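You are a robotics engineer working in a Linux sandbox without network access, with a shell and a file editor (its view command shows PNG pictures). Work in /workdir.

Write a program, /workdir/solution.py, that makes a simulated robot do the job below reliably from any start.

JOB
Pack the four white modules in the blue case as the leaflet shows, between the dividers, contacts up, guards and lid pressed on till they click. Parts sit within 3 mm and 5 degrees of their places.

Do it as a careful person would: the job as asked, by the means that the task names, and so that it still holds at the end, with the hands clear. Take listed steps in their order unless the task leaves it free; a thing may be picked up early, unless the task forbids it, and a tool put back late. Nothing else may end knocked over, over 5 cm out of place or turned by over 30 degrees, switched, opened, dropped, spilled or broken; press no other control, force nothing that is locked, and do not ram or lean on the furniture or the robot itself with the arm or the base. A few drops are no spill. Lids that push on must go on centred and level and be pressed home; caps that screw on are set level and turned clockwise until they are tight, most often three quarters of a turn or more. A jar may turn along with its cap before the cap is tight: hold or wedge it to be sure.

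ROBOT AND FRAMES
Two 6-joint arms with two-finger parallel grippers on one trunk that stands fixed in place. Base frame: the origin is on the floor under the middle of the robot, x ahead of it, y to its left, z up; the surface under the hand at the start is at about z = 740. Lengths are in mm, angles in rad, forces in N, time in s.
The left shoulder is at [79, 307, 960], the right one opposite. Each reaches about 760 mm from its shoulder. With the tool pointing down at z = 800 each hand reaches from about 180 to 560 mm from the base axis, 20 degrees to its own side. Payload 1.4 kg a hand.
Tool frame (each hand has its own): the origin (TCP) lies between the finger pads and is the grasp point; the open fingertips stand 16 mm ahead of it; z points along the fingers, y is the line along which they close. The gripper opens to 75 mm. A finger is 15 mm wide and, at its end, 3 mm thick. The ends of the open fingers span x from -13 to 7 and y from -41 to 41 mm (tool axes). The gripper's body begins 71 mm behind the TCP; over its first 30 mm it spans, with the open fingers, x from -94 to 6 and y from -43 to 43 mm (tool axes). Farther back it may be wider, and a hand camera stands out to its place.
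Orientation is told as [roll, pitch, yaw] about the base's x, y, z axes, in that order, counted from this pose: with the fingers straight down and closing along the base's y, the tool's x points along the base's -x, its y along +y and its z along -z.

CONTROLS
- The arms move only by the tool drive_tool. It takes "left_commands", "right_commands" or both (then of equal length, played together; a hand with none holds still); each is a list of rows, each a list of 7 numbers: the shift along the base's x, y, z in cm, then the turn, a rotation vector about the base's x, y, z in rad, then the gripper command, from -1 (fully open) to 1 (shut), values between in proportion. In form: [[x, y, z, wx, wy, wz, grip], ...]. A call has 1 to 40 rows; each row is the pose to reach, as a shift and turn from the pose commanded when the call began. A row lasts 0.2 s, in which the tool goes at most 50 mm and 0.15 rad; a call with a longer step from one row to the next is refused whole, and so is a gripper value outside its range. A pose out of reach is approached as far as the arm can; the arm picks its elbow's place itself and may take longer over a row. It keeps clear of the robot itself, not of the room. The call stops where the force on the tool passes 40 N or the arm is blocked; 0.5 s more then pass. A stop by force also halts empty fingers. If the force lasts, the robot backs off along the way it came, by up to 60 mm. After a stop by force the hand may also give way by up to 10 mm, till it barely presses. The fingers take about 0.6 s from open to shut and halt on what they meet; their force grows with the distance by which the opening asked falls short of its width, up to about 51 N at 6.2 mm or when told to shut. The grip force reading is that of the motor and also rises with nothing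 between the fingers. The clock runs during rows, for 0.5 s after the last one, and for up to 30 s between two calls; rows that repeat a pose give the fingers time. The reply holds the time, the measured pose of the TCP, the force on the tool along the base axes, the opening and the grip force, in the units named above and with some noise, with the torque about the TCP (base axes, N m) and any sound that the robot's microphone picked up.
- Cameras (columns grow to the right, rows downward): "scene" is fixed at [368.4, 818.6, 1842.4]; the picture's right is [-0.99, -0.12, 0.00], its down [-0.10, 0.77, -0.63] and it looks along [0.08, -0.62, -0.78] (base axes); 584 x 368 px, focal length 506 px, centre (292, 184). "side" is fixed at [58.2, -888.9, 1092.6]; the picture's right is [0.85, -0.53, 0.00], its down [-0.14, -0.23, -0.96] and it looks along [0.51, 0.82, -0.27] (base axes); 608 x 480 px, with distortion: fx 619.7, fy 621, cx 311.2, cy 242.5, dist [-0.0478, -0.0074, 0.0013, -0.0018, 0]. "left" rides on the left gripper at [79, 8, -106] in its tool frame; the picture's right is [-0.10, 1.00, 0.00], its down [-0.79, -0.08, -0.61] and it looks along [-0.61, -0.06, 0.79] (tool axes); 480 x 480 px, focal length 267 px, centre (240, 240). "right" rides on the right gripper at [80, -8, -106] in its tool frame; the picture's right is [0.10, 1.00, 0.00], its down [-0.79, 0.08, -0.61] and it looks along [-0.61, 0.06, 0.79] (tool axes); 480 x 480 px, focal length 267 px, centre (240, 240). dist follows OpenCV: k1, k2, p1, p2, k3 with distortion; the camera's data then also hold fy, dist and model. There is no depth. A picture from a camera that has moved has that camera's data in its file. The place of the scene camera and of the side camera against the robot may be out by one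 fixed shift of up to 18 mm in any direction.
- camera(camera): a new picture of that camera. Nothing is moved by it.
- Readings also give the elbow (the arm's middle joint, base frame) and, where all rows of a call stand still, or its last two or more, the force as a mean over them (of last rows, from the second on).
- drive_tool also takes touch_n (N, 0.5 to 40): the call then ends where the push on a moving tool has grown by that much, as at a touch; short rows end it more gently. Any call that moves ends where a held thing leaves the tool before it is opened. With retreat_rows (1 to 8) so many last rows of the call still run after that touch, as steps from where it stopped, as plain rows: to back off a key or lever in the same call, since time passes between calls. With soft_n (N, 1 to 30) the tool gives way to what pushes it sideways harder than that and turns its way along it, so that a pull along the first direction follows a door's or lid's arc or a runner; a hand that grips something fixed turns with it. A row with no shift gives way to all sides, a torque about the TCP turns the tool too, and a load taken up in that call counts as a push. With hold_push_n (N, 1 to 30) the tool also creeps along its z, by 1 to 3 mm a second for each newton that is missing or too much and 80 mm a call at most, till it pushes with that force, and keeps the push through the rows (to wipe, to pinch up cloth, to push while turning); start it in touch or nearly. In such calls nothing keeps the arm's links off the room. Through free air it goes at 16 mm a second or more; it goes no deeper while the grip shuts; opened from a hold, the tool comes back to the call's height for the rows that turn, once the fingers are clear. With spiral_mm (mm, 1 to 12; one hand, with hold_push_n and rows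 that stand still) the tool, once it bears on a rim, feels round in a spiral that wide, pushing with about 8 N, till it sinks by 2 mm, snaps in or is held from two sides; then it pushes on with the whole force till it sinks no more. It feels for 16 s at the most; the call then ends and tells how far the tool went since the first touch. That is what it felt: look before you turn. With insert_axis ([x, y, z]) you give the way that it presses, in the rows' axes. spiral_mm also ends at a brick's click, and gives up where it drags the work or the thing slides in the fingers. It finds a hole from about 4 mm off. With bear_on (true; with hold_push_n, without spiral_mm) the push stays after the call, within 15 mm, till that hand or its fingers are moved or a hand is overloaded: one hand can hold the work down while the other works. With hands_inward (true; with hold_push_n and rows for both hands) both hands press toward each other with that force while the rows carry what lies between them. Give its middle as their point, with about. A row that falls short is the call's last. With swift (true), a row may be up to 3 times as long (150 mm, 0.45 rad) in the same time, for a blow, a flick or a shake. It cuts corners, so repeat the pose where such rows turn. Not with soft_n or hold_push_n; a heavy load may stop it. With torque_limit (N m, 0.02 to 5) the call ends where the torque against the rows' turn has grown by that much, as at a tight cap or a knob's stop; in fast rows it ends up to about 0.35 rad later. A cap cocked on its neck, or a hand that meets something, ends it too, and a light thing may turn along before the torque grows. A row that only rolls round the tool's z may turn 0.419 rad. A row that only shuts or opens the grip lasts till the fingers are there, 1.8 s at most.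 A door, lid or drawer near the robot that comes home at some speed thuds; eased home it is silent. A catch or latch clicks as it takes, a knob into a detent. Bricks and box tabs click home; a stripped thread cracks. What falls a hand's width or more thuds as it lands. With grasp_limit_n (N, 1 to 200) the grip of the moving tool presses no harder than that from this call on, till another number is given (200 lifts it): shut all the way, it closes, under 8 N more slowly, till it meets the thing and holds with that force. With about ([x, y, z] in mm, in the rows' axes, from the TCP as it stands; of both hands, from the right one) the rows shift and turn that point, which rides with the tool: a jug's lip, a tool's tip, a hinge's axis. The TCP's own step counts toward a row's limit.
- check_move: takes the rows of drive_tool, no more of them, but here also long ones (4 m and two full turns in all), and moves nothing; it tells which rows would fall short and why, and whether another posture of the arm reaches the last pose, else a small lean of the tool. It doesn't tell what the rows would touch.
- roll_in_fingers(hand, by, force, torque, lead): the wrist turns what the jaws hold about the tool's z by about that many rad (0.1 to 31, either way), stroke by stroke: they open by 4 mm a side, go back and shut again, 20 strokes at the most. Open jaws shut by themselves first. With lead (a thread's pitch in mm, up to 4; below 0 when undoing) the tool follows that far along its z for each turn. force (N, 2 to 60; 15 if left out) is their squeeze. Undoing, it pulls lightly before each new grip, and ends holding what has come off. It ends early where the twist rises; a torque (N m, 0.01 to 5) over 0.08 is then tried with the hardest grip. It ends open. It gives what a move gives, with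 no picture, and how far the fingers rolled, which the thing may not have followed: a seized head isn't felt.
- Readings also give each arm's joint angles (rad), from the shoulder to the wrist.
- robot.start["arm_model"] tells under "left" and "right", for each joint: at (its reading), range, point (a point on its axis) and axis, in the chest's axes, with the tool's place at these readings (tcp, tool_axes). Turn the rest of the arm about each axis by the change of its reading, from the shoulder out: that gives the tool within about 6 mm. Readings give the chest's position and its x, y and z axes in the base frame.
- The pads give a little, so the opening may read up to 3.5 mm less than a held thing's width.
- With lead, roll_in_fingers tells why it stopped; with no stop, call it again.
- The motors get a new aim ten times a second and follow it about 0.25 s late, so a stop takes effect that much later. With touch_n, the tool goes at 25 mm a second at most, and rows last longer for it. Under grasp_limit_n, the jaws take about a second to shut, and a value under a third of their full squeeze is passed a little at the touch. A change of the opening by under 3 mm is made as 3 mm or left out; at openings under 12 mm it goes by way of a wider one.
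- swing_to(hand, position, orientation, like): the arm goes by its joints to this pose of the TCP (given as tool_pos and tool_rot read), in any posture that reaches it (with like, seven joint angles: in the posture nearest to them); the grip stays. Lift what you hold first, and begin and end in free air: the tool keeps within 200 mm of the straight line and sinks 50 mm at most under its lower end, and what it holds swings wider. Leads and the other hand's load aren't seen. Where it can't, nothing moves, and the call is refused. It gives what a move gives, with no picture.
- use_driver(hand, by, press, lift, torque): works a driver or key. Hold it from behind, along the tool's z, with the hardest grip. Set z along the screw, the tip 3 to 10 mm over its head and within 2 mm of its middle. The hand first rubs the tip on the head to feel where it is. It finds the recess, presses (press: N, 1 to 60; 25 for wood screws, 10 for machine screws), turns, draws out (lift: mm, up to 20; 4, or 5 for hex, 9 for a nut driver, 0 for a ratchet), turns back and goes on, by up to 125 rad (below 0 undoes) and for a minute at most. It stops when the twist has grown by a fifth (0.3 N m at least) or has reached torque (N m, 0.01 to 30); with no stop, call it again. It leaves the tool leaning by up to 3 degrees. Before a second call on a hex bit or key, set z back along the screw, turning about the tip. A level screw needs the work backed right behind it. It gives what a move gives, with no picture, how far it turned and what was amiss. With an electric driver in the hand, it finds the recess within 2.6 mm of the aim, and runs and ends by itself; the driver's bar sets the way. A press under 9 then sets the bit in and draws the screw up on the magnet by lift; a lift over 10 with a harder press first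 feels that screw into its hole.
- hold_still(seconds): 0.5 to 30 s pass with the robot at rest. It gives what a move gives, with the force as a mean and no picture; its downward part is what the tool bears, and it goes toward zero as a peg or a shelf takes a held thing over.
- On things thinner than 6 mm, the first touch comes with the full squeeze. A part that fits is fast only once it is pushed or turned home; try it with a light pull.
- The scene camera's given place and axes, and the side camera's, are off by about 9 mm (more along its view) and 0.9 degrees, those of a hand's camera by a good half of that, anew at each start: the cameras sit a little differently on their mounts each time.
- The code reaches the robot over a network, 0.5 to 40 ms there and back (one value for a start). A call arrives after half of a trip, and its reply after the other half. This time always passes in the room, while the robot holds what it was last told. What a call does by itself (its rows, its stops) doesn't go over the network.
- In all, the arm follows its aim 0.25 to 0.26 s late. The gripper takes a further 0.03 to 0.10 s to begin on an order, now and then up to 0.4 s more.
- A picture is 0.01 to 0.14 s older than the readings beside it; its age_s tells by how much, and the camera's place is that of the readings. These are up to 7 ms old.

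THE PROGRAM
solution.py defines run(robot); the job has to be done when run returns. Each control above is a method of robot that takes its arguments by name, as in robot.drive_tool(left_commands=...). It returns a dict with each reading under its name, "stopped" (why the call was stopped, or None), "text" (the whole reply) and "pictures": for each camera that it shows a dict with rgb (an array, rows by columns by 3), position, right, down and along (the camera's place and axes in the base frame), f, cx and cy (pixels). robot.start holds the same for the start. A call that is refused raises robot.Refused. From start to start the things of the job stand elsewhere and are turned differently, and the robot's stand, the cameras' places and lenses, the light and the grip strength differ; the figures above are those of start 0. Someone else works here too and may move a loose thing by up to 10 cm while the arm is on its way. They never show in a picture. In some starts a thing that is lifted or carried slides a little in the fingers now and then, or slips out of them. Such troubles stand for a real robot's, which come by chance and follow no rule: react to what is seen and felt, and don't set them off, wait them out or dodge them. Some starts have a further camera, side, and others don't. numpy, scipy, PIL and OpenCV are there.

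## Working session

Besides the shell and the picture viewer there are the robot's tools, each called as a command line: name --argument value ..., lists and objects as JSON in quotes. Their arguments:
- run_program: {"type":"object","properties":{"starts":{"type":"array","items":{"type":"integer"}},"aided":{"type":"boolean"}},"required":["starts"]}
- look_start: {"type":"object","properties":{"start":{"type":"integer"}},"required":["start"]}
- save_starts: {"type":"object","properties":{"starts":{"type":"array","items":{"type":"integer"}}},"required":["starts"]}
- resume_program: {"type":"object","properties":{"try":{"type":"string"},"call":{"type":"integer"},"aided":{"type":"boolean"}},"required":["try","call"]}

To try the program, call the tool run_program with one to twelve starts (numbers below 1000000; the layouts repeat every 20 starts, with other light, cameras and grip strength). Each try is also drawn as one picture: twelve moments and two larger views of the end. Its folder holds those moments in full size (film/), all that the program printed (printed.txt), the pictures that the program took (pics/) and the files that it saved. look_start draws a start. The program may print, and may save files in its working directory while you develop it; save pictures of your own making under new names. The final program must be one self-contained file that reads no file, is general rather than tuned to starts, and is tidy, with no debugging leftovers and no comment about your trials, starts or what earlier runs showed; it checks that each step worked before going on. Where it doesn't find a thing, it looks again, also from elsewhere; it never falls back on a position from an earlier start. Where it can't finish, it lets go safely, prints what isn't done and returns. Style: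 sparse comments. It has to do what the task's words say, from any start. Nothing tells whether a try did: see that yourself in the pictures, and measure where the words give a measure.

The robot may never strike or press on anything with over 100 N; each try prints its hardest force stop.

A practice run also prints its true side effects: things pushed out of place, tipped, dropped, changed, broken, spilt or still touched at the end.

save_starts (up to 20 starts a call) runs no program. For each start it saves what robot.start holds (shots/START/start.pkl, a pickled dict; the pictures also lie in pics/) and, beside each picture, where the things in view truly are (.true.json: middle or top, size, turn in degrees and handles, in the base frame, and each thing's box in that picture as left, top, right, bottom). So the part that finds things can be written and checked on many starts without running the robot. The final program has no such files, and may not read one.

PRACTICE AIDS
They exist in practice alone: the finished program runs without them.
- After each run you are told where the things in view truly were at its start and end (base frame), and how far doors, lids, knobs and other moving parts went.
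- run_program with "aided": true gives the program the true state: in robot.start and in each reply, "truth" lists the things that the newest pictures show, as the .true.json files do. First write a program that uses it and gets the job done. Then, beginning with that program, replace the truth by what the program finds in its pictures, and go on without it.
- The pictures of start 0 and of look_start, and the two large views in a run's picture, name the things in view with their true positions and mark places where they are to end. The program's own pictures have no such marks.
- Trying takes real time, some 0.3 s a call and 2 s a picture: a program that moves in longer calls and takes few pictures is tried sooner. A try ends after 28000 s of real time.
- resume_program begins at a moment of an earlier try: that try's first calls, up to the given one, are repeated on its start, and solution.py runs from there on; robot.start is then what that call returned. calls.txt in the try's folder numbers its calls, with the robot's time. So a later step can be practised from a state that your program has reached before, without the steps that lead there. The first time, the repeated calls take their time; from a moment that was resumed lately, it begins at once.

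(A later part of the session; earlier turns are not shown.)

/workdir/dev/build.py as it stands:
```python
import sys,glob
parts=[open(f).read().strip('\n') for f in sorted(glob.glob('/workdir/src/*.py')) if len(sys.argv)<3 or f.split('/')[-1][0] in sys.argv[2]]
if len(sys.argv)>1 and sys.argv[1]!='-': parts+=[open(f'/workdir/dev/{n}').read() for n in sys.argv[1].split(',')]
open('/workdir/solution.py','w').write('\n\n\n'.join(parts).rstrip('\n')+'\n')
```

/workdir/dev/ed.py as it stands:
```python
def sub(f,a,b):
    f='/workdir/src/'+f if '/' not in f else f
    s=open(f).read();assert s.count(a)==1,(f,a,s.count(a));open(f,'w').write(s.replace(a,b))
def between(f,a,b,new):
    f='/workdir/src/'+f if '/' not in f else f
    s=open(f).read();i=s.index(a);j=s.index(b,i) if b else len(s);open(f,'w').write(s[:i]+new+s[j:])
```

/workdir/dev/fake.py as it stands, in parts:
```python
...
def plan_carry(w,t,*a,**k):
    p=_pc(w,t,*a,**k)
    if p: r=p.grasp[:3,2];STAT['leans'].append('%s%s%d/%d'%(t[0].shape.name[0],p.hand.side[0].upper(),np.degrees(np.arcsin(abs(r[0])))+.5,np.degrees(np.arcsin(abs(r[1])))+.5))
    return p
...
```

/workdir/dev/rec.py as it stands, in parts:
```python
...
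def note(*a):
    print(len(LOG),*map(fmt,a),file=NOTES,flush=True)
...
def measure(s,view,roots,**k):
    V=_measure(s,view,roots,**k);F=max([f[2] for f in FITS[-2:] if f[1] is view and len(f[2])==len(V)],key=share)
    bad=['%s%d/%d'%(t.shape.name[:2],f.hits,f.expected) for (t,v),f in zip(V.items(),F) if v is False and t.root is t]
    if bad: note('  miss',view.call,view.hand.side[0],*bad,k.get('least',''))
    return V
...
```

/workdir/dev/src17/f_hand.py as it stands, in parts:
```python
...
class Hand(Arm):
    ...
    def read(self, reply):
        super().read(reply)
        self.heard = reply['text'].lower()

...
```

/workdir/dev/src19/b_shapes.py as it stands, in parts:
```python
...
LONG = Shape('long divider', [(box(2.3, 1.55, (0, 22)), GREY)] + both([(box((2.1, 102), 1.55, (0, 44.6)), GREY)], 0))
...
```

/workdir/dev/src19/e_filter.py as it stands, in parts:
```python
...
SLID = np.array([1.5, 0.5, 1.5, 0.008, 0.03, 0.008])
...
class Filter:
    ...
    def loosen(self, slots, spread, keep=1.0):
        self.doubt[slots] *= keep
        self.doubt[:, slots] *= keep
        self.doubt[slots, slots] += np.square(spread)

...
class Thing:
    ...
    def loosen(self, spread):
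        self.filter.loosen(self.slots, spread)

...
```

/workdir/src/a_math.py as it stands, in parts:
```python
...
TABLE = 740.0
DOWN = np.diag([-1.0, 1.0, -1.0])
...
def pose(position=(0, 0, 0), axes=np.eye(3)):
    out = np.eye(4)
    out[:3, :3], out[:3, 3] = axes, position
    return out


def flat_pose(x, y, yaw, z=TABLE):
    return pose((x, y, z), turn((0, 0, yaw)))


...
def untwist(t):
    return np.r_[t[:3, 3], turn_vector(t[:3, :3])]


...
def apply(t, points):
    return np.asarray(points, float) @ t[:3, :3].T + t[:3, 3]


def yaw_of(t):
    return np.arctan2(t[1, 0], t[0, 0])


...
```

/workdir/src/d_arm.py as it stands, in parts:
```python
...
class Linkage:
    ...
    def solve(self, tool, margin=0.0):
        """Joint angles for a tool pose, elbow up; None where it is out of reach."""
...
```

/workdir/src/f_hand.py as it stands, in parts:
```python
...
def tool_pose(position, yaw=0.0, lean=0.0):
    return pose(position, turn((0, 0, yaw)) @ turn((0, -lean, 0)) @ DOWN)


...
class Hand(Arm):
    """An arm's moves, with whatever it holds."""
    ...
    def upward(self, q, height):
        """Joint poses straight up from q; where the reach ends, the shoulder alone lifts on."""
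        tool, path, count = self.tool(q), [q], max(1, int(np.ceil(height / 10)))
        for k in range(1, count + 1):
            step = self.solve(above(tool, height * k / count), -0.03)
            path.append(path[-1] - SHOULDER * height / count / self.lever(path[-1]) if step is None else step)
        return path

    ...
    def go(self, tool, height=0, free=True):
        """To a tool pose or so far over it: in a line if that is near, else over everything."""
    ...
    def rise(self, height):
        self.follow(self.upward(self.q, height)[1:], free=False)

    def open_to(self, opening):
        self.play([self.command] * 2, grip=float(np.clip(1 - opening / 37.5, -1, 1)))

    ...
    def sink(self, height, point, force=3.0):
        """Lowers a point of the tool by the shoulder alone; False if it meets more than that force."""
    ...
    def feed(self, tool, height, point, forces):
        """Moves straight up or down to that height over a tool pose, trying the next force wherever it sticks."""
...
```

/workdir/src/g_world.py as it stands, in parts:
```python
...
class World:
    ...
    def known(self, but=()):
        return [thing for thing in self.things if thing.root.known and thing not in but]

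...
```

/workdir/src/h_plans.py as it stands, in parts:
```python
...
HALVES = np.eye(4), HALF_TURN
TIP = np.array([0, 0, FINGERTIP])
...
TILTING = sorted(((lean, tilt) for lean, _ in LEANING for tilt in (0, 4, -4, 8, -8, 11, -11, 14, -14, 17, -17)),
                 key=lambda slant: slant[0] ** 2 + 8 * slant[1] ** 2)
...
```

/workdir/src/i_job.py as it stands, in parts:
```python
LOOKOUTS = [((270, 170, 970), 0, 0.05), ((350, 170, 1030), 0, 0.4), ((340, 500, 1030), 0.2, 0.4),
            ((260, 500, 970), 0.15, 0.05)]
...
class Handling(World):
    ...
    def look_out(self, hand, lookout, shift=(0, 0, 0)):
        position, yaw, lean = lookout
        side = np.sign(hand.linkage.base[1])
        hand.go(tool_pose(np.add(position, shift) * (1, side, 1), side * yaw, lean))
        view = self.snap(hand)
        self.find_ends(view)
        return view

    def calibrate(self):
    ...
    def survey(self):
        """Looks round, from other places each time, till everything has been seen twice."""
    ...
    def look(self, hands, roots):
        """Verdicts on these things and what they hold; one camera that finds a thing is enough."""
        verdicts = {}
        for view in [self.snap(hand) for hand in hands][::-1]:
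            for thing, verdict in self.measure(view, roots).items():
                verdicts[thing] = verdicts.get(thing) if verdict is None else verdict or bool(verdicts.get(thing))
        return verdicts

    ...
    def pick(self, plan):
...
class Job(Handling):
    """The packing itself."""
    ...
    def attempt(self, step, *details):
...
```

run_program --starts '[58,45,40,34,19,1,8,16]' --aided true

```text
start 58: the program ran to its end; ended at 1084 s after 567 calls; force stops 0; side effects: none; picture: runs/020_start58/film.png
truly, at the start (base frame, mm): transit case middle [581.0, -82.0, 764.0], turned -161.0 degrees; long divider middle [595.0, 180.0, 771.0], turned -90.0 degrees; long divider middle [640.0, 180.0, 771.0], turned -90.0 degrees; cross divider middle [550.0, 180.0, 771.0], turned -90.0 degrees; white module middle [387.0, -217.0, 772.0], turned -2.0 degrees; white module middle [385.0, -335.0, 772.0], turned -35.0 degrees; white module middle [433.0, -415.0, 772.0], turned -7.0 degrees; white module middle [393.0, -494.0, 772.0], turned -24.0 degrees; contact guard middle [399.0, -44.0, 746.0], turned -34.0 degrees; contact guard middle [381.0, 33.0, 746.0], turned 26.0 degrees; contact guard middle [387.0, 149.0, 746.0], turned -4.0 degrees; contact guard middle [462.0, 285.0, 746.0], turned 168.0 degrees; case lid middle [624.0, -341.0, 773.0], turned -97.0 degrees
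truly, at the end (base frame, mm): transit case middle [370.0, -37.0, 764.0], turned -90.0 degrees; long divider middle [595.0, 179.0, 771.0], turned -90.0 degrees; long divider middle [640.0, 180.0, 771.0], turned -90.0 degrees; cross divider middle [550.0, 180.0, 771.0], turned -90.0 degrees; white module middle [387.0, -217.0, 772.0], turned -2.0 degrees; white module middle [385.0, -335.0, 772.0], turned -35.0 degrees; white module middle [433.0, -415.0, 772.0], turned -7.0 degrees; white module middle [393.0, -494.0, 772.0], turned -24.0 degrees; contact guard middle [466.0, 419.0, 746.0], turned 15.0 degrees; contact guard middle [347.0, 375.0, 746.0], turned 14.0 degrees; contact guard middle [387.0, 149.0, 746.0], turned -4.0 degrees; contact guard middle [462.0, 285.0, 746.0], turned 168.0 degrees; case lid middle [624.0, -341.0, 773.0], turned -97.0 degrees

start 45: the program ran to its end; ended at 750 s after 398 calls; force stops 0; side effects: wp cross on the floor; picture: runs/020_start45/film.png
truly, at the start (base frame, mm): transit case middle [573.0, -143.0, 764.0], turned 50.0 degrees; long divider middle [595.0, 130.0, 771.0], turned -90.0 degrees; long divider middle [640.0, 130.0, 771.0], turned -90.0 degrees; cross divider middle [550.0, 130.0, 771.0], turned -90.0 degrees; white module middle [392.0, -251.0, 772.0], turned 9.0 degrees; white module middle [441.0, -363.0, 772.0], turned -22.0 degrees; white module middle [465.0, -458.0, 772.0], turned 17.0 degrees; white module middle [494.0, -569.0, 772.0], turned 11.0 degrees; contact guard middle [361.0, -108.0, 746.0], turned -1.0 degrees; contact guard middle [536.0, 31.0, 746.0], turned -8.0 degrees; contact guard middle [363.0, 141.0, 746.0], turned 21.0 degrees; contact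 guard middle [445.0, 167.0, 746.0], turned -46.0 degrees; case lid middle [604.0, -395.0, 773.0], turned -91.0 degrees
truly, at the end (base frame, mm): transit case middle [385.0, -52.0, 764.0], turned 89.0 degrees; long divider middle [420.0, -32.0, 789.0], turned 147.0 degrees; long divider middle [604.0, 75.0, 761.0], turned -91.0 degrees; cross divider middle [318.0, 136.0, 1.0], turned 115.0 degrees; white module middle [394.0, -271.0, 772.0], turned 14.0 degrees; white module middle [448.0, -307.0, 772.0], turned -8.0 degrees; white module middle [465.0, -458.0, 772.0], turned 17.0 degrees; white module middle [494.0, -569.0, 772.0], turned 11.0 degrees; contact guard middle [405.0, 279.0, 746.0], turned 1.0 degrees; contact guard middle [365.0, 405.0, 746.0], turned 19.0 degrees; contact guard middle [363.0, 141.0, 746.0], turned 21.0 degrees; contact guard middle [445.0, 167.0, 746.0], turned -46.0 degrees; case lid middle [604.0, -395.0, 773.0], turned -91.0 degrees

start 40: the program ran to its end; ended at 1051 s after 503 calls; force stops 0; side effects: none; picture: runs/020_start40/film.png
truly, at the start (base frame, mm): transit case middle [572.0, -127.0, 764.0], turned -23.0 degrees; long divider middle [595.0, 180.0, 771.0], turned -90.0 degrees; long divider middle [640.0, 180.0, 771.0], turned -90.0 degrees; cross divider middle [550.0, 180.0, 771.0], turned -90.0 degrees; white module middle [418.0, -283.0, 772.0], turned 10.0 degrees; white module middle [461.0, -351.0, 772.0], turned -2.0 degrees; white module middle [453.0, -411.0, 772.0], turned -12.0 degrees; white module middle [453.0, -525.0, 772.0], turned 14.0 degrees; contact guard middle [510.0, 27.0, 746.0], turned 35.0 degrees; contact guard middle [407.0, 44.0, 746.0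], turned 127.0 degrees; contact guard middle [370.0, 199.0, 746.0], turned -29.0 degrees; contact guard middle [401.0, 320.0, 746.0], turned 12.0 degrees; case lid middle [612.0, -422.0, 773.0], turned -97.0 degrees
truly, at the end (base frame, mm): transit case middle [380.0, -82.0, 764.0], turned -88.0 degrees; long divider middle [519.0, 119.0, 748.0], turned 130.0 degrees; long divider middle [663.0, 167.0, 760.0], turned -143.0 degrees; cross divider middle [551.0, 188.0, 771.0], turned -90.0 degrees; white module middle [418.0, -283.0, 772.0], turned 10.0 degrees; white module middle [461.0, -351.0, 772.0], turned -2.0 degrees; white module middle [453.0, -411.0, 772.0], turned -12.0 degrees; white module middle [453.0, -525.0, 772.0], turned 14.0 degrees; contact guard middle [488.0, 479.0, 746.0], turned -157.0 degrees; contact guard middle [367.0, 435.0, 746.0], turned -156.0 degrees; contact guard middle [370.0, 199.0, 746.0], turned -29.0 degrees; contact guard middle [401.0, 320.0, 746.0], turned 12.0 degrees; case lid middle [612.0, -422.0, 773.0], turned -97.0 degrees

start 34: the program ran to its end; ended at 398 s after 212 calls; force stops 0; side effects: none; picture: runs/020_start34/film.png
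truly, at the start (base frame, mm): transit case middle [560.0, -101.0, 764.0], turned -86.0 degrees; long divider middle [595.0, 180.0, 771.0], turned -90.0 degrees; long divider middle [640.0, 180.0, 771.0], turned -90.0 degrees; cross divider middle [550.0, 180.0, 771.0], turned -90.0 degrees; white module middle [383.0, -234.0, 772.0], turned 0.0 degrees; white module middle [478.0, -304.0, 772.0], turned -23.0 degrees; white module middle [381.0, -419.0, 772.0], turned 3.0 degrees; white module middle [410.0, -506.0, 772.0], turned 2.0 degrees; contact guard middle [400.0, -11.0, 746.0], turned 9.0 degrees; contact guard middle [543.0, 65.0, 746.0], turned 4.0 degrees; contact guard middle [379.0, 114.0, 746.0], turned -26.0 degrees; contact guard middle [426.0, 238.0, 746.0], turned -176.0 degrees; case lid middle [633.0, -367.0, 773.0], turned -107.0 degrees
truly, at the end (base frame, mm): transit case middle [370.0, 34.0, 764.0], turned -98.0 degrees; long divider middle [494.0, 90.0, 773.0], turned -167.0 degrees; long divider middle [566.0, 131.0, 761.0], turned -84.0 degrees; cross divider middle [485.0, 167.0, 741.0], turned -110.0 degrees; white module middle [376.0, -236.0, 772.0], turned 1.0 degrees; white module middle [441.0, -107.0, 772.0], turned 45.0 degrees; white module middle [381.0, -419.0, 772.0], turned 3.0 degrees; white module middle [410.0, -506.0, 772.0], turned 2.0 degrees; contact guard middle [369.0, 354.0, 746.0], turned 8.0 degrees; contact guard middle [542.0, 64.0, 746.0], turned 2.0 degrees; contact guard middle [487.0, 374.0, 746.0], turned 10.0 degrees; contact guard middle [426.0, 238.0, 746.0], turned -176.0 degrees; case lid middle [633.0, -367.0, 773.0], turned -107.0 degrees

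start 19: the program ran to its end; ended at 396 s after 209 calls; force stops 0; side effects: wp guard0 is still touched; picture: runs/020_start19/film.png
truly, at the start (base frame, mm): transit case middle [540.0, -85.0, 764.0], turned -83.0 degrees; long divider middle [595.0, 180.0, 771.0], turned -90.0 degrees; long divider middle [640.0, 180.0, 771.0], turned -90.0 degrees; cross divider middle [550.0, 180.0, 771.0], turned -90.0 degrees; white module middle [420.0, -258.0, 772.0], turned -33.0 degrees; white module middle [497.0, -340.0, 772.0], turned -1.0 degrees; white module middle [479.0, -414.0, 772.0], turned -10.0 degrees; white module middle [529.0, -493.0, 772.0], turned 14.0 degrees; contact guard middle [385.0, -18.0, 746.0], turned 11.0 degrees; contact guard middle [412.0, 93.0, 746.0], turned 15.0 degrees; contact guard middle [407.0, 230.0, 746.0], turned 7.0 degrees; contact guard middle [461.0, 299.0, 746.0], turned 8.0 degrees; case lid middle [673.0, -381.0, 773.0], turned -80.0 degrees
truly, at the end (base frame, mm): transit case middle [372.0, -5.0, 764.0], turned -88.0 degrees; long divider middle [596.0, 180.0, 771.0], turned -90.0 degrees; long divider middle [640.0, 180.0, 771.0], turned -90.0 degrees; cross divider middle [486.0, 40.0, 741.0], turned 56.0 degrees; white module middle [421.0, -260.0, 772.0], turned -32.0 degrees; white module middle [497.0, -340.0, 772.0], turned -1.0 degrees; white module middle [465.0, -181.0, 772.0], turned 50.0 degrees; white module middle [529.0, -493.0, 772.0], turned 14.0 degrees; contact guard middle [247.0, 369.0, 950.0], turned 1.0 degrees; contact guard middle [464.0, 414.0, 746.0], turned 18.0 degrees; contact guard middle [407.0, 230.0, 746.0], turned 7.0 degrees; contact guard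 middle [461.0, 299.0, 746.0], turned 8.0 degrees; case lid middle [673.0, -381.0, 773.0], turned -80.0 degrees

start 1: the program ran to its end; ended at 730 s after 392 calls; force stops 0; side effects: none; picture: runs/020_start1/film.png
truly, at the start (base frame, mm): transit case middle [585.0, -105.0, 764.0], turned -152.0 degrees; long divider middle [595.0, 180.0, 771.0], turned -90.0 degrees; long divider middle [640.0, 180.0, 771.0], turned -90.0 degrees; cross divider middle [550.0, 180.0, 771.0], turned -90.0 degrees; white module middle [389.0, -211.0, 772.0], turned 7.0 degrees; white module middle [439.0, -289.0, 772.0], turned 3.0 degrees; white module middle [417.0, -394.0, 772.0], turned -6.0 degrees; white module middle [445.0, -466.0, 772.0], turned 26.0 degrees; contact guard middle [384.0, -20.0, 746.0], turned -27.0 degrees; contact guard middle [373.0, 119.0, 746.0], turned -115.0 degrees; contact guard middle [454.0, 205.0, 746.0], turned 10.0 degrees; contact guard middle [355.0, 236.0, 746.0], turned -11.0 degrees; case lid middle [602.0, -377.0, 773.0], turned -93.0 degrees
truly, at the end (base frame, mm): transit case middle [374.0, -15.0, 764.0], turned -93.0 degrees; long divider middle [470.0, 42.0, 776.0], turned 159.0 degrees; long divider middle [588.0, 168.0, 763.0], turned -80.0 degrees; cross divider middle [476.0, 130.0, 741.0], turned -67.0 degrees; white module middle [389.0, -211.0, 772.0], turned 7.0 degrees; white module middle [445.0, -254.0, 772.0], turned 12.0 degrees; white module middle [491.0, -144.0, 756.0], turned 56.0 degrees; white module middle [445.0, -466.0, 772.0], turned 26.0 degrees; contact guard middle [479.0, 377.0, 746.0], turned 11.0 degrees; contact guard middle [358.0, 365.0, 746.0], turned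 -168.0 degrees; contact guard middle [454.0, 205.0, 746.0], turned 10.0 degrees; contact guard middle [361.0, 202.0, 746.0], turned -35.0 degrees; case lid middle [602.0, -377.0, 773.0], turned -93.0 degrees

start 8: the program ran to its end; ended at 423 s after 216 calls; force stops 0; side effects: none; picture: runs/020_start8/film.png
truly, at the start (base frame, mm): transit case middle [571.0, -112.0, 764.0], turned -103.0 degrees; long divider middle [595.0, 180.0, 771.0], turned -90.0 degrees; long divider middle [640.0, 180.0, 771.0], turned -90.0 degrees; cross divider middle [550.0, 180.0, 771.0], turned -90.0 degrees; white module middle [404.0, -256.0, 772.0], turned -22.0 degrees; white module middle [405.0, -341.0, 772.0], turned -8.0 degrees; white module middle [445.0, -398.0, 772.0], turned 3.0 degrees; white module middle [414.0, -462.0, 772.0], turned -11.0 degrees; contact guard middle [437.0, -49.0, 746.0], turned 19.0 degrees; contact guard middle [380.0, 107.0, 746.0], turned -16.0 degrees; contact guard middle [429.0, 185.0, 746.0], turned -171.0 degrees; contact guard middle [464.0, 284.0, 746.0], turned 28.0 degrees; case lid middle [612.0, -375.0, 773.0], turned -89.0 degrees
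truly, at the end (base frame, mm): transit case middle [369.0, -12.0, 764.0], turned -91.0 degrees; long divider middle [519.0, 107.0, 757.0], turned -131.0 degrees; long divider middle [640.0, 180.0, 771.0], turned -90.0 degrees; cross divider middle [442.0, 124.0, 769.0], turned -89.0 degrees; white module middle [392.0, -253.0, 772.0], turned -18.0 degrees; white module middle [405.0, -339.0, 772.0], turned -7.0 degrees; white module middle [446.0, -401.0, 772.0], turned 3.0 degrees; white module middle [441.0, -341.0, 820.0], turned 10.0 degrees; contact guard middle [502.0, 417.0, 746.0], turned 15.0 degrees; contact guard middle [378.0, 376.0, 746.0], turned 16.0 degrees; contact guard middle [429.0, 188.0, 746.0], turned -175.0 degrees; contact guard middle [464.0, 284.0, 746.0], turned 28.0 degrees; case lid middle [612.0, -375.0, 773.0], turned -89.0 degrees

start 16: the program ran to its end; ended at 515 s after 282 calls; force stops 0; side effects: none; picture: runs/020_start16/film.png
truly, at the start (base frame, mm): transit case middle [532.0, -99.0, 764.0], turned -90.0 degrees; long divider middle [595.0, 180.0, 771.0], turned -90.0 degrees; long divider middle [640.0, 180.0, 771.0], turned -90.0 degrees; cross divider middle [550.0, 180.0, 771.0], turned -90.0 degrees; white module middle [543.0, -248.0, 772.0], turned 3.0 degrees; white module middle [429.0, -293.0, 772.0], turned -8.0 degrees; white module middle [460.0, -396.0, 772.0], turned -6.0 degrees; white module middle [429.0, -485.0, 772.0], turned 124.0 degrees; contact guard middle [387.0, -2.0, 746.0], turned -29.0 degrees; contact guard middle [356.0, 134.0, 746.0], turned -38.0 degrees; contact guard middle [347.0, 209.0, 746.0], turned -2.0 degrees; contact guard middle [461.0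, 195.0, 746.0], turned 35.0 degrees; case lid middle [700.0, -373.0, 773.0], turned -94.0 degrees
truly, at the end (base frame, mm): transit case middle [394.0, -6.0, 764.0], turned -89.0 degrees; long divider middle [488.0, 113.0, 746.0], turned 158.0 degrees; long divider middle [379.0, -13.0, 768.0], turned 94.0 degrees; cross divider middle [512.0, 12.0, 741.0], turned -70.0 degrees; white module middle [543.0, -248.0, 772.0], turned 3.0 degrees; white module middle [429.0, -293.0, 772.0], turned -8.0 degrees; white module middle [518.0, -123.0, 756.0], turned 75.0 degrees; white module middle [563.0, -281.0, 787.0], turned 24.0 degrees; contact guard middle [488.0, 342.0, 746.0], turned 5.0 degrees; contact guard middle [364.0, 336.0, 746.0], turned 7.0 degrees; contact guard middle [349.0, 209.0, 746.0], turned -2.0 degrees; contact guard middle [467.0, 215.0, 746.0], turned 30.0 degrees; case lid middle [700.0, -373.0, 773.0], turned -94.0 degrees
```

```bash
cd /workdir; for r in 58 45 40 34 19 1 8 16; do echo "== $r"; grep -E "PACK long|PACK cross|bear|MISHAP|pick error" runs/020_start$r/notes.txt | awk '/PACK/{n++} n>0{print}' | grep -v "pick error" | sed 's/  */ /g;s/\[ /[/g;s/\(\.[0-9]\)[0-9]/\1/g' | cut -c1-90 | head -${N:-14}; done | head -120
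```

```text
== 58
93 PACK long divider left [599.9 168.9 748.1] [-0. -0.2 3.1]
107 bear [0. -0. 0.] [-0.0 0.0 1.0] [1.9 -0.6 -6.2] 3.2
108 bear [0. -0. 0.] [-0.2 0.0 0.2] [-0.4 -1.4 -7.2] 3.2
109 bear [0. -0. 0.] [0.2 -0.0 0.2] [-2.4 0.5 -7.5] 3.2
110 bear [0. -0. 0.7] [-0.0 0. 0.4] [-3.5 0.2 -8.6] 3.2
111 bear [0. -0. 0.7] [-0.1 0.0 0.0] [2.6 -0.4 -6.5] 3.2
112 bear [0. -0. 0.7] [0.0 -0. 0.0] [2.8 -0.8 -7.3] 3.2
113 bear [0. -0. 1.5] [0.2 0.1 1.3] [0.0 -0.5 -7.3] 3.2
114 bear [0. -0. 1.5] [0.2 -0.0 0.1] [-0.4 -0.2 -8.3] 3.2
115 bear [0. -0. 1.5] [0. -0. 0.0] [0.3 -0.7 -8.3] 3.2
118 MISHAP the long divider did not come with the fingers
129 bear [-0. 0. -0.] [0.1 -0.0 0.7] [0.1 -0.5 -6.9] 4.0
130 bear [-0. 0. -0.] [0.0 -0.0 0.3] [0.1 -1.5 -7.2] 4.0
131 bear [-0. 0. -0.] [0. -0. 0.0] [0.9 -1.6 -7.5] 4.0
== 45
92 PACK long divider left [594.0 131.5 748.3] [-0. -0.2 3.1]
105 bear [0. 0. 0.] [-0.9 0.2 1.9 ] [-2.2 -0.2 -8.4] 3.2
106 bear [0. 0. 0.] [-0.0 0. 0.0] [-3.1 0.4 -9.0] 3.2
107 bear [0. 0. 0.] [0.0 -0. 0.4] [-2.6 1.1 -7.9] 3.2
108 bear [0. 0. 0.7] [-0.7 0.5 14.9] [3.4 -1.0 -2.1] 2.8
114 PACK long divider left [638.9 131.7 748.4] [-0. -0.4 3.1]
127 bear [0. -0. 0.] [-1.2 0.3 6.3] [2.3 -0.8 -4.6] 5.0
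128 bear [0. -0. 0.] [-0.6 0.1 4.1] [-1.7 0.9 -4.6] 4.4
129 bear [0. -0. 0.] [-0.0 0.0 0.2 ] [-2.7 0.5 -5.0] 4.4
130 bear [0. -0. 0.7] [-0.9 0.2 6.1] [5.7 -1.6 -1.2] 4.0
136 PACK cross divider left [549.2 131.5 748.9] [0. 0. 3.1]
141 MISHAP the cross divider is not where it was
157 MISHAP the cross divider is not where it was
181 MISHAP the cross divider is not where it was
== 40
82 PACK long divider left [592.2 169.9 748.5] [-0. -0.2 3.1]
97 bear [-0. 0. -0.] [-0.7 0.4 1.5] [-5.5 0.0 -9.9] 3.5
98 bear [-0. 0. -0.] [0.3 -0.0 0.4] [-4.5 -0.6 -8.8] 3.4
99 bear [-0. 0. -0.] [0.0 0.1 0.4] [-5.9 -0.1 -10.3] 3.4
100 bear [-0. 0. 0.7] [0.4 0.2 1.9] [2.0 -0.2 -7.8] 3.2
101 bear [-0. 0. 0.7] [-0. 0. -0.0] [1.7 -0.9 -6.8] 3.2
102 bear [-0. 0. 0.7] [0. -0. 0.0] [1.6 0.0 -6.8] 3.2
103 bear [-0. 0. 1.5] [0.1 0. 0.5] [-1.4 -1.2 -7.7] 3.2
104 bear [-0. 0. 1.5] [0.1 -0.0 0.1] [-0.7 -0.2 -8.7] 3.2
105 bear [-0. 0. 1.5] [-0.0 0.0 -0. ] [-1.6 -0.2 -8.1] 3.2
108 MISHAP the long divider did not come with the fingers
120 bear [-0. 0. -0.] [0.4 -0.0 1.5] [5.0 -0.5 -6.3] 4.4
121 bear [-0. 0. -0.] [-0.1 0.0 0.0] [1.9 -1.7 -7.2] 4.3
122 bear [-0. 0. -0.] [0.0 -0.0 0.1] [2.2 -1.1 -8.0] 4.3
== 34
81 PACK long divider left [593.1 175.3 748.2] [-0. -0.1 3.1]
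100 bear [0. -0. 0.] [3. -0.4 17.8] [2.0 -0.5 0.5] 2.7
105 PACK long divider left [637.3 174.8 748.5] [-0. -0.3 3.1]
119 bear [0. -0. 0.] [0.0 0.3 2.3] [-5.9 0.4 -10.2] 5.4
120 bear [0. -0. 0.] [-0.0 0.4 1.6] [-5.3 0.4 -8.8] 5.4
121 bear [0. -0. 0.] [-0.0 0.0 1.4] [-3.4 -0.2 -7.3] 4.8
122 bear [0. -0. 0.7] [0.2 -0.0 0.6] [2.6 -0.3 -6.7] 4.8
123 bear [0. -0. 0.7] [0. -0. 0.0] [2.9 0.0 -7.2] 4.8
124 bear [0. -0. 0.7] [-0.2 0.0 0.0] [1.9 -0.7 -6.5] 4.8
125 bear [0. -0. 1.5] [-1.0 -0.4 14.4] [6.7 -0.5 -1.2] 4.1
131 PACK cross divider left [547.5 174.9 748.8 ] [0. 0. 0.]
146 bear [-0. 0. -0.] [3.4 -1.1 17.8] [4.8 -0.7 -1.4] 2.7
== 19
83 PACK long divider left [605.4 168.3 748.4] [-0. -0.2 3.1]
87 MISHAP the left arm cannot reach its aim
87 MISHAP the left arm cannot reach its aim
89 MISHAP the left arm cannot reach its aim
91 MISHAP the left arm cannot reach its aim
93 MISHAP the left arm cannot reach its aim
95 MISHAP the left arm cannot reach its aim
97 MISHAP the left arm cannot reach its aim
97 MISHAP the left arm cannot reach its aim
97 PACK long divider left [610.8 167.4 748.6] [-0. -0.3 3.1]
109 bear [0. -0. 0.] [0.5 -0.0 1.4] [3.1 0.1 -6.1] 3.5
110 bear [0. -0. 0.] [-0.1 0.0 0.3] [1.8 -1.9 -7.3] 3.5
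111 bear [0. -0. 0.] [0.1 -0.0 0.1] [1.7 -0.4 -6.4] 3.5
112 bear [0. -0. 0.7] [0.1 -0.0 0.5] [1.9 -0.2 -6.7] 3.5
== 1
81 PACK long divider left [595.5 194.4 748.2] [-0. -0.1 3.1]
95 bear [0. 0. 0.] [-0.4 0.0 11.9] [-4.4 0.4 -1.0] 2.8
96 bear [0. 0. 0.] [-0.2 0.0 -0.2] [-4.9 -0.4 -0.2] 2.8
97 bear [0. 0. 0.] [0. 0. 0.] [-4.3 0.5 -1.0] 2.8
98 bear [0. 0. 0.] [0. 0. 0.] [-3.5 0.6 -0.9] 2.8
99 bear [0. 0. 0.7] [0.3 -0.2 1.2] [-2.4 0.7 1.1] 2.8
100 bear [0. 0. 0.7] [-0.0 0. -0.0] [-3.6 0.5 0.7] 2.8
101 bear [0. 0. 0.7] [0. 0. 0.] [-3.0 1.1 0.9] 2.8
102 bear [0. 0. 1.5] [0.9 -0.1 2.8] [-4.3 0.4 -0.5] 2.8
108 PACK long divider left [639.8 195.2 748.7] [-0. -0.3 3.1]
125 bear [-0. -0. -0.] [-0.3 0.1 2.4] [-4.8 0.2 -8.2] 5.6
126 bear [-0. -0. -0.] [0.0 -0.0 1.5] [-5.3 0.1 -9.6] 5.3
127 bear [-0. -0. -0.] [-0.0 0. 0.3] [-4.6 -0.9 -8.5] 5.2
128 bear [-0. -0. 0.7] [-0.0 0.0 0.5] [-5.4 -0.1 -10.1] 5.3
== 8
92 PACK long divider left [582.5 193.3 748.2] [-0.2 0. 3.1]
94 MISHAP the left arm cannot reach its aim
94 MISHAP the left arm cannot reach its aim
96 MISHAP the left arm cannot reach its aim
98 MISHAP the left arm cannot reach its aim
100 MISHAP the left arm cannot reach its aim
102 MISHAP the left arm cannot reach its aim
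104 MISHAP the left arm cannot reach its aim
104 MISHAP the left arm cannot reach its aim
104 PACK long divider left [586.8 190.8 748.4] [-0. -0.1 3.1]
116 bear [-0. -0. -0.] [-1.2 -0.1 14.4] [-0.4 -0.8 -2.5] 2.4
117 bear [-0. -0. -0.] [0.5 -0.0 4.3] [-0.7 0.1 -2.0] 2.4
122 PACK cross divider left [533.5 189.3 747.2] [0. 0. 0.]
126 MISHAP the cross divider is not where it was
== 16
80 PACK long divider left [595.9 166.4 748.1 ] [-0. -0.2 3.1]
94 bear [0. -0. 0.] [-0.4 0.0 1.1] [-5.2 -0.1 -9.3] 3.4
95 bear [0. -0. 0.] [0.2 0.3 -0.0] [-6.0 0.3 -9.6] 3.4
96 bear [0. -0. 0.] [-0.0 0.0 0.2] [-5.5 0.5 -9.1] 3.4
97 bear [0. -0. 0.7] [0.2 0.3 0.0] [-0.8 0.6 -7.7] 3.4
98 bear [0. -0. 0.7] [0.0 -0. 0.0] [-1.4 -0.6 -7.4] 3.4
99 bear [0. -0. 0.7] [0.0 -0. 0.0] [-0.5 -0.3 -7.5] 3.4
100 bear [0. -0. 1.5] [0.4 0. 0.8] [-1.7 0.3 -8.1] 3.4
101 bear [0. -0. 1.5] [-0.0 0.0 -0.0] [-0.2 -0.1 -8.1] 3.4
102 bear [0. -0. 1.5] [0.0 -0. 0.0] [-0.4 0.1 -8.0] 3.1
105 MISHAP the long divider did not come with the fingers
123 bear [-0. 0. -0.] [0.1 0.2 1.5] [-2.9 -0.3 -9.9] 4.3
124 bear [-0. 0. -0.] [0.2 0.3 0.0] [-1.0 -0.6 -9.7] 4.3
125 bear [-0. 0. -0.] [0.0 0.1 -0.0] [-0.3 -1.0 -7.8] 4.3
```

```bash
cd /workdir; grep -h -E "left the tool" runs/020_*/notes.txt | cut -c1-80; grep -H "left the tool" runs/020_*/notes.txt | cut -c1-30; cat > /tmp/e3.py <<'E'
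exec(open('/workdir/dev/ed.py').read())
between('f_hand.py',"    def feed(","    def relax",'''    def feed(self, tool, height, point, forces, tolerance=0.8):
        """Moves straight up or down to that height over a tool pose, trying the next force wherever it sticks."""
        base, level, forces = self.solve(tool, -0.06), apply(tool, point)[2], list(forces)
        way = np.sign(level + height - apply(self.pose, point)[2])
        while base is not None:
            now = apply(self.pose, point)[2] - level
            if way * (height - now) < tolerance or not forces:
                return way * (height - now) < tolerance
            step = min(way * (height - now), 14)
            here, there = (self.upward(base, now + way * part)[-1] for part in (0, step))
            self.bear(there, np.sign(there - here) * (np.abs(there - here) > 2e-4 * step), forces[0], point)
            if way * (apply(self.pose, point)[2] - level - now) < 0.5 * step:
                forces.pop(0)
        return False

    def draw_out(self):
        """Lifts a plate from its slot, rocking it against the cant that tilted fingers give it."""
        closing = self.pose[:3, 1]
        aside = closing * (1, 1, 0) * np.clip(10 * closing[2], -1, 1)
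        rocking = [rock * aside + (0, 0, pull) for pull in (0, 0.7, 1.5) for rock in (2.5, 3.8, 1.2)]
        return self.feed(self.pose, 28, TIP, rocking, tolerance=13)

''')
E
python3 /tmp/e3.py; cat > dev/x3.py <<'E'
_bear=Hand.bear
def bear(s,q,w,f,p):
    z=s.pose[:3,3];_bear(s,q,w,f,p);note('bear',f,s.pose[:3,3]-z,s.reply[s.side+'_force'],s.width)
Hand.bear=bear
def work(s):
    s.calibrate();s.survey()
    def one():
        things=[t for t in s.known() if t.shape is LONG]
        plan=plan_carry(s,things,[flat_pose(370,0,np.pi/2,745)@h for h in HALVES],TILTING)
        note('PACK',plan.hand.side,plan.thing.pose[:3,3],round(np.degrees(plan.grasp[2,1])))
        s.pick(plan);h=plan.hand;t=h.held
        h.go(tool_pose((400,440,850),np.pi/2*np.sign(yaw_of(h.pose@pose(0,DOWN)))));t.loosen(SLID);v=s.look([h],[t]);note('DROP',v[t],untwist(t.local@plan.grip))
        h.sink(TABLE+5,t.local[:3,3]);h.held=None;s.things.remove(t);h.open_to(60);h.rise(60)
    s.attempt(one);s.attempt(one)
    for l in LOOKOUTS[2:]: s.measure(s.look_out(s.left,l),[t for t in s.known() if t.root is t])
Job.work=work
E
python3 dev/build.py x3.py,rec.py; grep -c " ok " /tmp/f1.txt; grep -v " ok " /tmp/f1.txt
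```

```text
55 STOPPED stopped in row 1 (left hand): the held thing left the tool; the comma
159 STOPPED stopped in row 2 (left hand): the held thing left the tool; the comm
runs/020_start19/notes.txt:55 
runs/020_start58/notes.txt:159
56
16 AssertionError(Mishap('there is no way to bring the lid within reach')) gap 13 aside 2 drag 1 blind 0 6s lL0/8 lL0/17 mR16/0 gL16/0
11 AssertionError(Mishap('the case cannot be brought within reach')) gap 66 aside 12 drag 0 blind 0 10s gL24/0
15 AssertionError(Mishap('there is no way to set a guard aside')) gap 1 aside 4 drag 0 blind 0 6s gL8/4
11 AssertionError(Mishap('there is no way to set a guard aside')) gap 90 aside 5 drag 0 blind 0 9s gL24/4
```

run_program --starts '[58,40,19,16]' --aided true

```text
start 58: the program ran to its end; ended at 252 s after 134 calls; force stops 0; side effects: none; picture: runs/021_start58/film.png
truly, at the start (base frame, mm): transit case middle [581.0, -82.0, 764.0], turned -161.0 degrees; long divider middle [595.0, 180.0, 771.0], turned -90.0 degrees; long divider middle [640.0, 180.0, 771.0], turned -90.0 degrees; cross divider middle [550.0, 180.0, 771.0], turned -90.0 degrees; white module middle [387.0, -217.0, 772.0], turned -2.0 degrees; white module middle [385.0, -335.0, 772.0], turned -35.0 degrees; white module middle [433.0, -415.0, 772.0], turned -7.0 degrees; white module middle [393.0, -494.0, 772.0], turned -24.0 degrees; contact guard middle [399.0, -44.0, 746.0], turned -34.0 degrees; contact guard middle [381.0, 33.0, 746.0], turned 26.0 degrees; contact guard middle [387.0, 149.0, 746.0], turned -4.0 degrees; contact guard middle [462.0, 285.0, 746.0], turned 168.0 degrees; case lid middle [624.0, -341.0, 773.0], turned -97.0 degrees
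truly, at the end (base frame, mm): transit case middle [581.0, -82.0, 764.0], turned -161.0 degrees; long divider middle [401.0, 439.0, 741.0], turned -87.0 degrees; long divider middle [678.0, 179.0, 747.0], turned -89.0 degrees; cross divider middle [550.0, 180.0, 771.0], turned -90.0 degrees; white module middle [387.0, -217.0, 772.0], turned -2.0 degrees; white module middle [385.0, -335.0, 772.0], turned -35.0 degrees; white module middle [433.0, -415.0, 772.0], turned -7.0 degrees; white module middle [393.0, -494.0, 772.0], turned -24.0 degrees; contact guard middle [399.0, -44.0, 746.0], turned -34.0 degrees; contact guard middle [381.0, 33.0, 746.0], turned 26.0 degrees; contact guard middle [387.0, 149.0, 746.0], turned -4.0 degrees; contact guard middle [462.0, 285.0, 746.0], turned 168.0 degrees; case lid middle [624.0, -341.0, 773.0], turned -97.0 degrees
gain
    self.survey()
    ~~~~~~~~~~~^^
  File "solution.py", line 1257, in survey
    raise Lost(f'a {self.missing()[0].shape.name} cannot be found')
<run_path>.Lost: a long divider cannot be found

start 40: the program ran to its end; ended at 143 s after 82 calls; force stops 0; side effects: none; picture: runs/021_start40/film.png
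truly, at the start (base frame, mm): transit case middle [572.0, -127.0, 764.0], turned -23.0 degrees; long divider middle [595.0, 180.0, 771.0], turned -90.0 degrees; long divider middle [640.0, 180.0, 771.0], turned -90.0 degrees; cross divider middle [550.0, 180.0, 771.0], turned -90.0 degrees; white module middle [418.0, -283.0, 772.0], turned 10.0 degrees; white module middle [461.0, -351.0, 772.0], turned -2.0 degrees; white module middle [453.0, -411.0, 772.0], turned -12.0 degrees; white module middle [453.0, -525.0, 772.0], turned 14.0 degrees; contact guard middle [510.0, 27.0, 746.0], turned 35.0 degrees; contact guard middle [407.0, 44.0, 746.0], turned 127.0 degrees; contact guard middle [370.0, 199.0, 746.0], turned -29.0 degrees; contact guard middle [401.0, 320.0, 746.0], turned 12.0 degrees; case lid middle [612.0, -422.0, 773.0], turned -97.0 degrees
truly, at the end (base frame, mm): transit case middle [572.0, -127.0, 764.0], turned -23.0 degrees; long divider middle [407.0, 445.0, 741.0], turned -98.0 degrees; long divider middle [411.0, 438.0, 744.0], turned -90.0 degrees; cross divider middle [550.0, 180.0, 771.0], turned -90.0 degrees; white module middle [418.0, -283.0, 772.0], turned 10.0 degrees; white module middle [461.0, -351.0, 772.0], turned -2.0 degrees; white module middle [453.0, -411.0, 772.0], turned -12.0 degrees; white module middle [453.0, -525.0, 772.0], turned 14.0 degrees; contact guard middle [510.0, 27.0, 746.0], turned 35.0 degrees; contact guard middle [407.0, 44.0, 746.0], turned 127.0 degrees; contact guard middle [370.0, 199.0, 746.0], turned -29.0 degrees; contact guard middle [402.0, 308.0, 746.0], turned 10.0 degrees; case lid middle [612.0, -422.0, 773.0], turned -97.0 degrees

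start 19: the program ran to its end; ended at 139 s after 79 calls; force stops 0; side effects: none; picture: runs/021_start19/film.png
truly, at the start (base frame, mm): transit case middle [540.0, -85.0, 764.0], turned -83.0 degrees; long divider middle [595.0, 180.0, 771.0], turned -90.0 degrees; long divider middle [640.0, 180.0, 771.0], turned -90.0 degrees; cross divider middle [550.0, 180.0, 771.0], turned -90.0 degrees; white module middle [420.0, -258.0, 772.0], turned -33.0 degrees; white module middle [497.0, -340.0, 772.0], turned -1.0 degrees; white module middle [479.0, -414.0, 772.0], turned -10.0 degrees; white module middle [529.0, -493.0, 772.0], turned 14.0 degrees; contact guard middle [385.0, -18.0, 746.0], turned 11.0 degrees; contact guard middle [412.0, 93.0, 746.0], turned 15.0 degrees; contact guard middle [407.0, 230.0, 746.0], turned 7.0 degrees; contact guard middle [461.0, 299.0, 746.0], turned 8.0 degrees; case lid middle [673.0, -381.0, 773.0], turned -80.0 degrees
truly, at the end (base frame, mm): transit case middle [540.0, -85.0, 764.0], turned -83.0 degrees; long divider middle [386.0, 443.0, 741.0], turned -88.0 degrees; long divider middle [641.0, 180.0, 771.0], turned -90.0 degrees; cross divider middle [550.0, 180.0, 771.0], turned -90.0 degrees; white module middle [420.0, -258.0, 772.0], turned -33.0 degrees; white module middle [497.0, -340.0, 772.0], turned -1.0 degrees; white module middle [479.0, -414.0, 772.0], turned -10.0 degrees; white module middle [529.0, -493.0, 772.0], turned 14.0 degrees; contact guard middle [385.0, -18.0, 746.0], turned 11.0 degrees; contact guard middle [412.0, 93.0, 746.0], turned 15.0 degrees; contact guard middle [407.0, 230.0, 746.0], turned 7.0 degrees; contact guard middle [461.0, 299.0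, 746.0], turned 8.0 degrees; case lid middle [673.0, -381.0, 773.0], turned -80.0 degrees; leaflet middle [825.0, -13.0, 873.0], turned -109.0 degrees
ion.py", line 1621, in one
    note('PACK',plan.hand.side,plan.thing.pose[:3,3],round(np.degrees(plan.grasp[2,1])))
                ^^^^^^^^^
AttributeError: 'NoneType' object has no attribute 'hand'

start 16: the program ran to its end; ended at 222 s after 127 calls; force stops 0; side effects: none; picture: runs/021_start16/film.png
truly, at the start (base frame, mm): transit case middle [532.0, -99.0, 764.0], turned -90.0 degrees; long divider middle [595.0, 180.0, 771.0], turned -90.0 degrees; long divider middle [640.0, 180.0, 771.0], turned -90.0 degrees; cross divider middle [550.0, 180.0, 771.0], turned -90.0 degrees; white module middle [543.0, -248.0, 772.0], turned 3.0 degrees; white module middle [429.0, -293.0, 772.0], turned -8.0 degrees; white module middle [460.0, -396.0, 772.0], turned -6.0 degrees; white module middle [429.0, -485.0, 772.0], turned 124.0 degrees; contact guard middle [387.0, -2.0, 746.0], turned -29.0 degrees; contact guard middle [356.0, 134.0, 746.0], turned -38.0 degrees; contact guard middle [347.0, 209.0, 746.0], turned -2.0 degrees; contact guard middle [461.0, 195.0, 746.0], turned 35.0 degrees; case lid middle [700.0, -373.0, 773.0], turned -94.0 degrees
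truly, at the end (base frame, mm): transit case middle [532.0, -99.0, 764.0], turned -90.0 degrees; long divider middle [403.0, 442.0, 741.0], turned -86.0 degrees; long divider middle [641.0, 180.0, 771.0], turned -90.0 degrees; cross divider middle [550.0, 180.0, 771.0], turned -90.0 degrees; white module middle [543.0, -248.0, 772.0], turned 3.0 degrees; white module middle [429.0, -293.0, 772.0], turned -8.0 degrees; white module middle [460.0, -396.0, 772.0], turned -6.0 degrees; white module middle [429.0, -485.0, 772.0], turned 124.0 degrees; contact guard middle [387.0, -2.0, 746.0], turned -29.0 degrees; contact guard middle [356.0, 134.0, 746.0], turned -38.0 degrees; contact guard middle [347.0, 209.0, 746.0], turned -2.0 degrees; contact guard middle [461.0, 195.0, 746.0], turned 35.0 degrees; case lid middle [700.0, -373.0, 773.0], turned -94.0 degrees
ion.py", line 1621, in one
    note('PACK',plan.hand.side,plan.thing.pose[:3,3],round(np.degrees(plan.grasp[2,1])))
                ^^^^^^^^^
AttributeError: 'NoneType' object has no attribute 'hand'
```

```bash
cd /workdir; for r in runs/021_*; do echo "== $r"; grep -E "PACK|bear|MISHAP|DROP|Error" $r/notes.txt | sed 's/  */ /g;s/\[ /[/g;s/\(\.[0-9]\)[0-9]/\1/g' | cut -c1-90 | head -24; done
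```

```text
== runs/021_start16
20 PACK left [591.4 176. 748.1] -4
22 MISHAP the left arm cannot reach its aim
22 PACK left [594.4 172.0 748.4] -8
33 bear [2.4 -0.0 0. ] [1.1 0.1 1.1] [-2.4 -1.3 -6.8] 2.9
34 bear [3.7 -0.0 0. ] [0.4 0.0 0.3] [-5.3 0.4 -8.7] 2.9
35 bear [1.1 -0.0 0. ] [-1.5 0.2 -0.1] [5.5 -1.0 -8.3] 2.9
36 bear [2.4 -0.0 0.7 ] [1.0 -0.1 0.5] [-3.0 -0.5 -9.4] 2.9
37 bear [3.7 -0.0 0.7 ] [0.6 0.3 0.2] [-5.9 -1.7 -8.4] 2.9
38 bear [1.1 -0.0 0.7 ] [-0.9 0.1 0.1] [1.0 -1.2 -7.9] 2.9
39 bear [2.4 -0.0 1.5 ] [0.7 0.2 0.5] [-7.0 -1.3 -11.0] 2.9
40 bear [3.7 -0.0 1.5 ] [-0.2 0.3 0.0] [-0.3 -0.5 -8.7] 2.9
41 bear [1.1 -0.0 1.5 ] [-0.3 0.0 0.1] [-2.5 -1.2 -9.9] 2.6
44 MISHAP the long divider did not come with the fingers
46 PACK left [594.5 171.0 748.6] -8
56 bear [2.4 -0.0 0. ] [0.8 0.4 1.5] [1.2 -1.1 -7.5] 3.1
57 bear [3.7 -0.0 0. ] [0.7 0.0 0.6] [-3.0 -0.8 -7.8] 3.1
58 bear [1.1 -0.0 0. ] [-1.0 0.5 0.2] [-0.3 -0.8 -9.2] 2.9
59 bear [2.4 -0.0 0.7 ] [0.6 -0.0 0.8 ] [-2.0 -0.6 -8.8] 2.9
60 bear [3.7 -0.0 0.7 ] [22.3 -2.9 29.5] [0.7 -0.3 -0.9] 2.9
64 DROP True [1.2 -4.2 -2.0 0.0 -0.0 -0. ]
74 PACK left [639.8 169.8 748.5] -17
86 bear [2.4 -0.0 0. ] [1.5 -0.2 2.0] [-5.0 -1.5 -10.5] 6.2
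87 bear [3.6 -0.0 0. ] [0.5 0.1 0.3] [-5.4 -0.7 -10.2] 6.0
88 bear [1.1 -0.0 0. ] [-0.9 0.4 -0.2] [-2.9 -0.8 -11.7] 6.0
== runs/021_start19
20 PACK left [601.0 173.5 748.3] -8
34 bear [2.4 -0.0 0. ] [2.6 -0.4 0.8] [-2.1 -0.6 -2.8] 3.2
35 bear [3.7 -0.1 0. ] [-0.6 0.1 2.6] [-2.2 0.8 -1.1] 2.9
36 bear [1.1 -0.0 0. ] [-1.6 0.2 2.6] [2.0 -1.0 -0.8] 2.9
37 bear [2.4 -0.0 0.7 ] [1.2 -0.3 1.4] [3.5 0.1 -0.2] 2.9
38 bear [3.7 -0.1 0.7 ] [0.3 -0.0 6.5] [1.9 -0.4 -2.3] 3.2
39 bear [1.1 -0.0 0.7 ] [7.1 -1.2 14.7] [1.8 0.5 -1.0] 2.9
44 DROP True [-0.1 -0.0 0.2 0. -0.0 -0. ]
54 PACK left [653.8 164.9 748.5] 17
68 bear [2.4 -0.0 0. ] [2.7 -0.2 1.2] [-0.4 -1.2 -5.3] 5.5
69 bear [3.6 -0.1 0. ] [0.9 -0.1 0.7] [-0.5 -0.8 -3.7] 5.5
70 bear [1.1 -0.0 0. ] [-1.4 0.1 -0.6 ] [0.7 0.1 -5.7] 5.5
71 bear [2.4 -0.0 0.7 ] [0.1 -0.0 0.1] [0.1 -0.4 -3.3] 5.5
72 bear [3.6 -0.1 0.7 ] [1.3 -0.1 0.7] [2.0 -0.1 -3.4] 5.5
73 bear [1.1 -0.0 0.7 ] [-3.2 0.4 -4.5] [-3.9 -0.7 -6.7] 5.5
74 bear [2.4 -0.0 1.5 ] [1.4 -0.2 4.6] [4.8 -1.6 -6.0] 5.5
75 bear [3.6 -0.1 1.5 ] [1.5 -0.2 0.3] [2.3 -0.8 -5.2] 5.5
76 bear [1.1 -0.0 1.5 ] [-0.1 0.0 -0.2] [1.6 0.2 -4.3] 5.5
79 MISHAP the long divider did not come with the fingers
 note('PACK',plan.hand.side,plan.thing.pose[:3,3],round(np.degrees(plan.grasp[2,1])))
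AttributeError: 'NoneType' object has no attribute 'hand'
== runs/021_start40
20 PACK left [587.9 177.6 748.0] -4
35 bear [1.7 -0.0 0. ] [0.5 0.0 3.5] [2.7 -0.3 -1.8] 2.4
36 bear [2.6 -0.0 0. ] [17.5 -2.4 17.3] [7.7 -1.4 0.0] 2.4
41 DROP True [-0.3 -0.0 -0.8 0. -0. -0. ]
48 PACK left [637.8 170.3 748.3] -14
62 bear [2.4 -0.0 0. ] [1.0 0.8 12.7] [-3.7 0.7 -2.1] 3.9
63 bear [2.4 -0.0 0. ] [14.3 -1.5 17.9] [-4.4 0.8 -1.7] 2.9
68 DROP True [3.9 -0.1 0.2 -0.1 -0.0 -0.0]
== runs/021_start58
24 PACK left [597.9 171.6 748.0] -8
37 bear [2.4 -0.0 0. ] [1.0 0.3 5.7] [-1.4 -0.4 -3.7] 3.0
38 bear [3.7 -0.0 0. ] [0.3 0.3 7.8] [-0.5 0.8 -2.9] 3.0
39 bear [3.7 -0.0 0. ] [18.9 -3.0 22.5] [-0.2 -0.7 -1.3] 2.9
43 DROP True [0.8 0.2 -2.8 0. -0.0 -0. ]
53 PACK left [643.4 169.5 748.6] -17
64 bear [2.3 -0.0 0. ] [0.9 0.1 3.1] [-1.8 0.1 -5.3] 5.3
65 bear [3.6 -0.0 0. ] [0.9 -0.1 6.9] [2.3 -1.0 -3.2] 5.3
66 MISHAP the left arm did not get to its aim
66 DROPPED long divider [657.2 167.5 773.3 ]
134 MISHAP a long divider cannot be found
```

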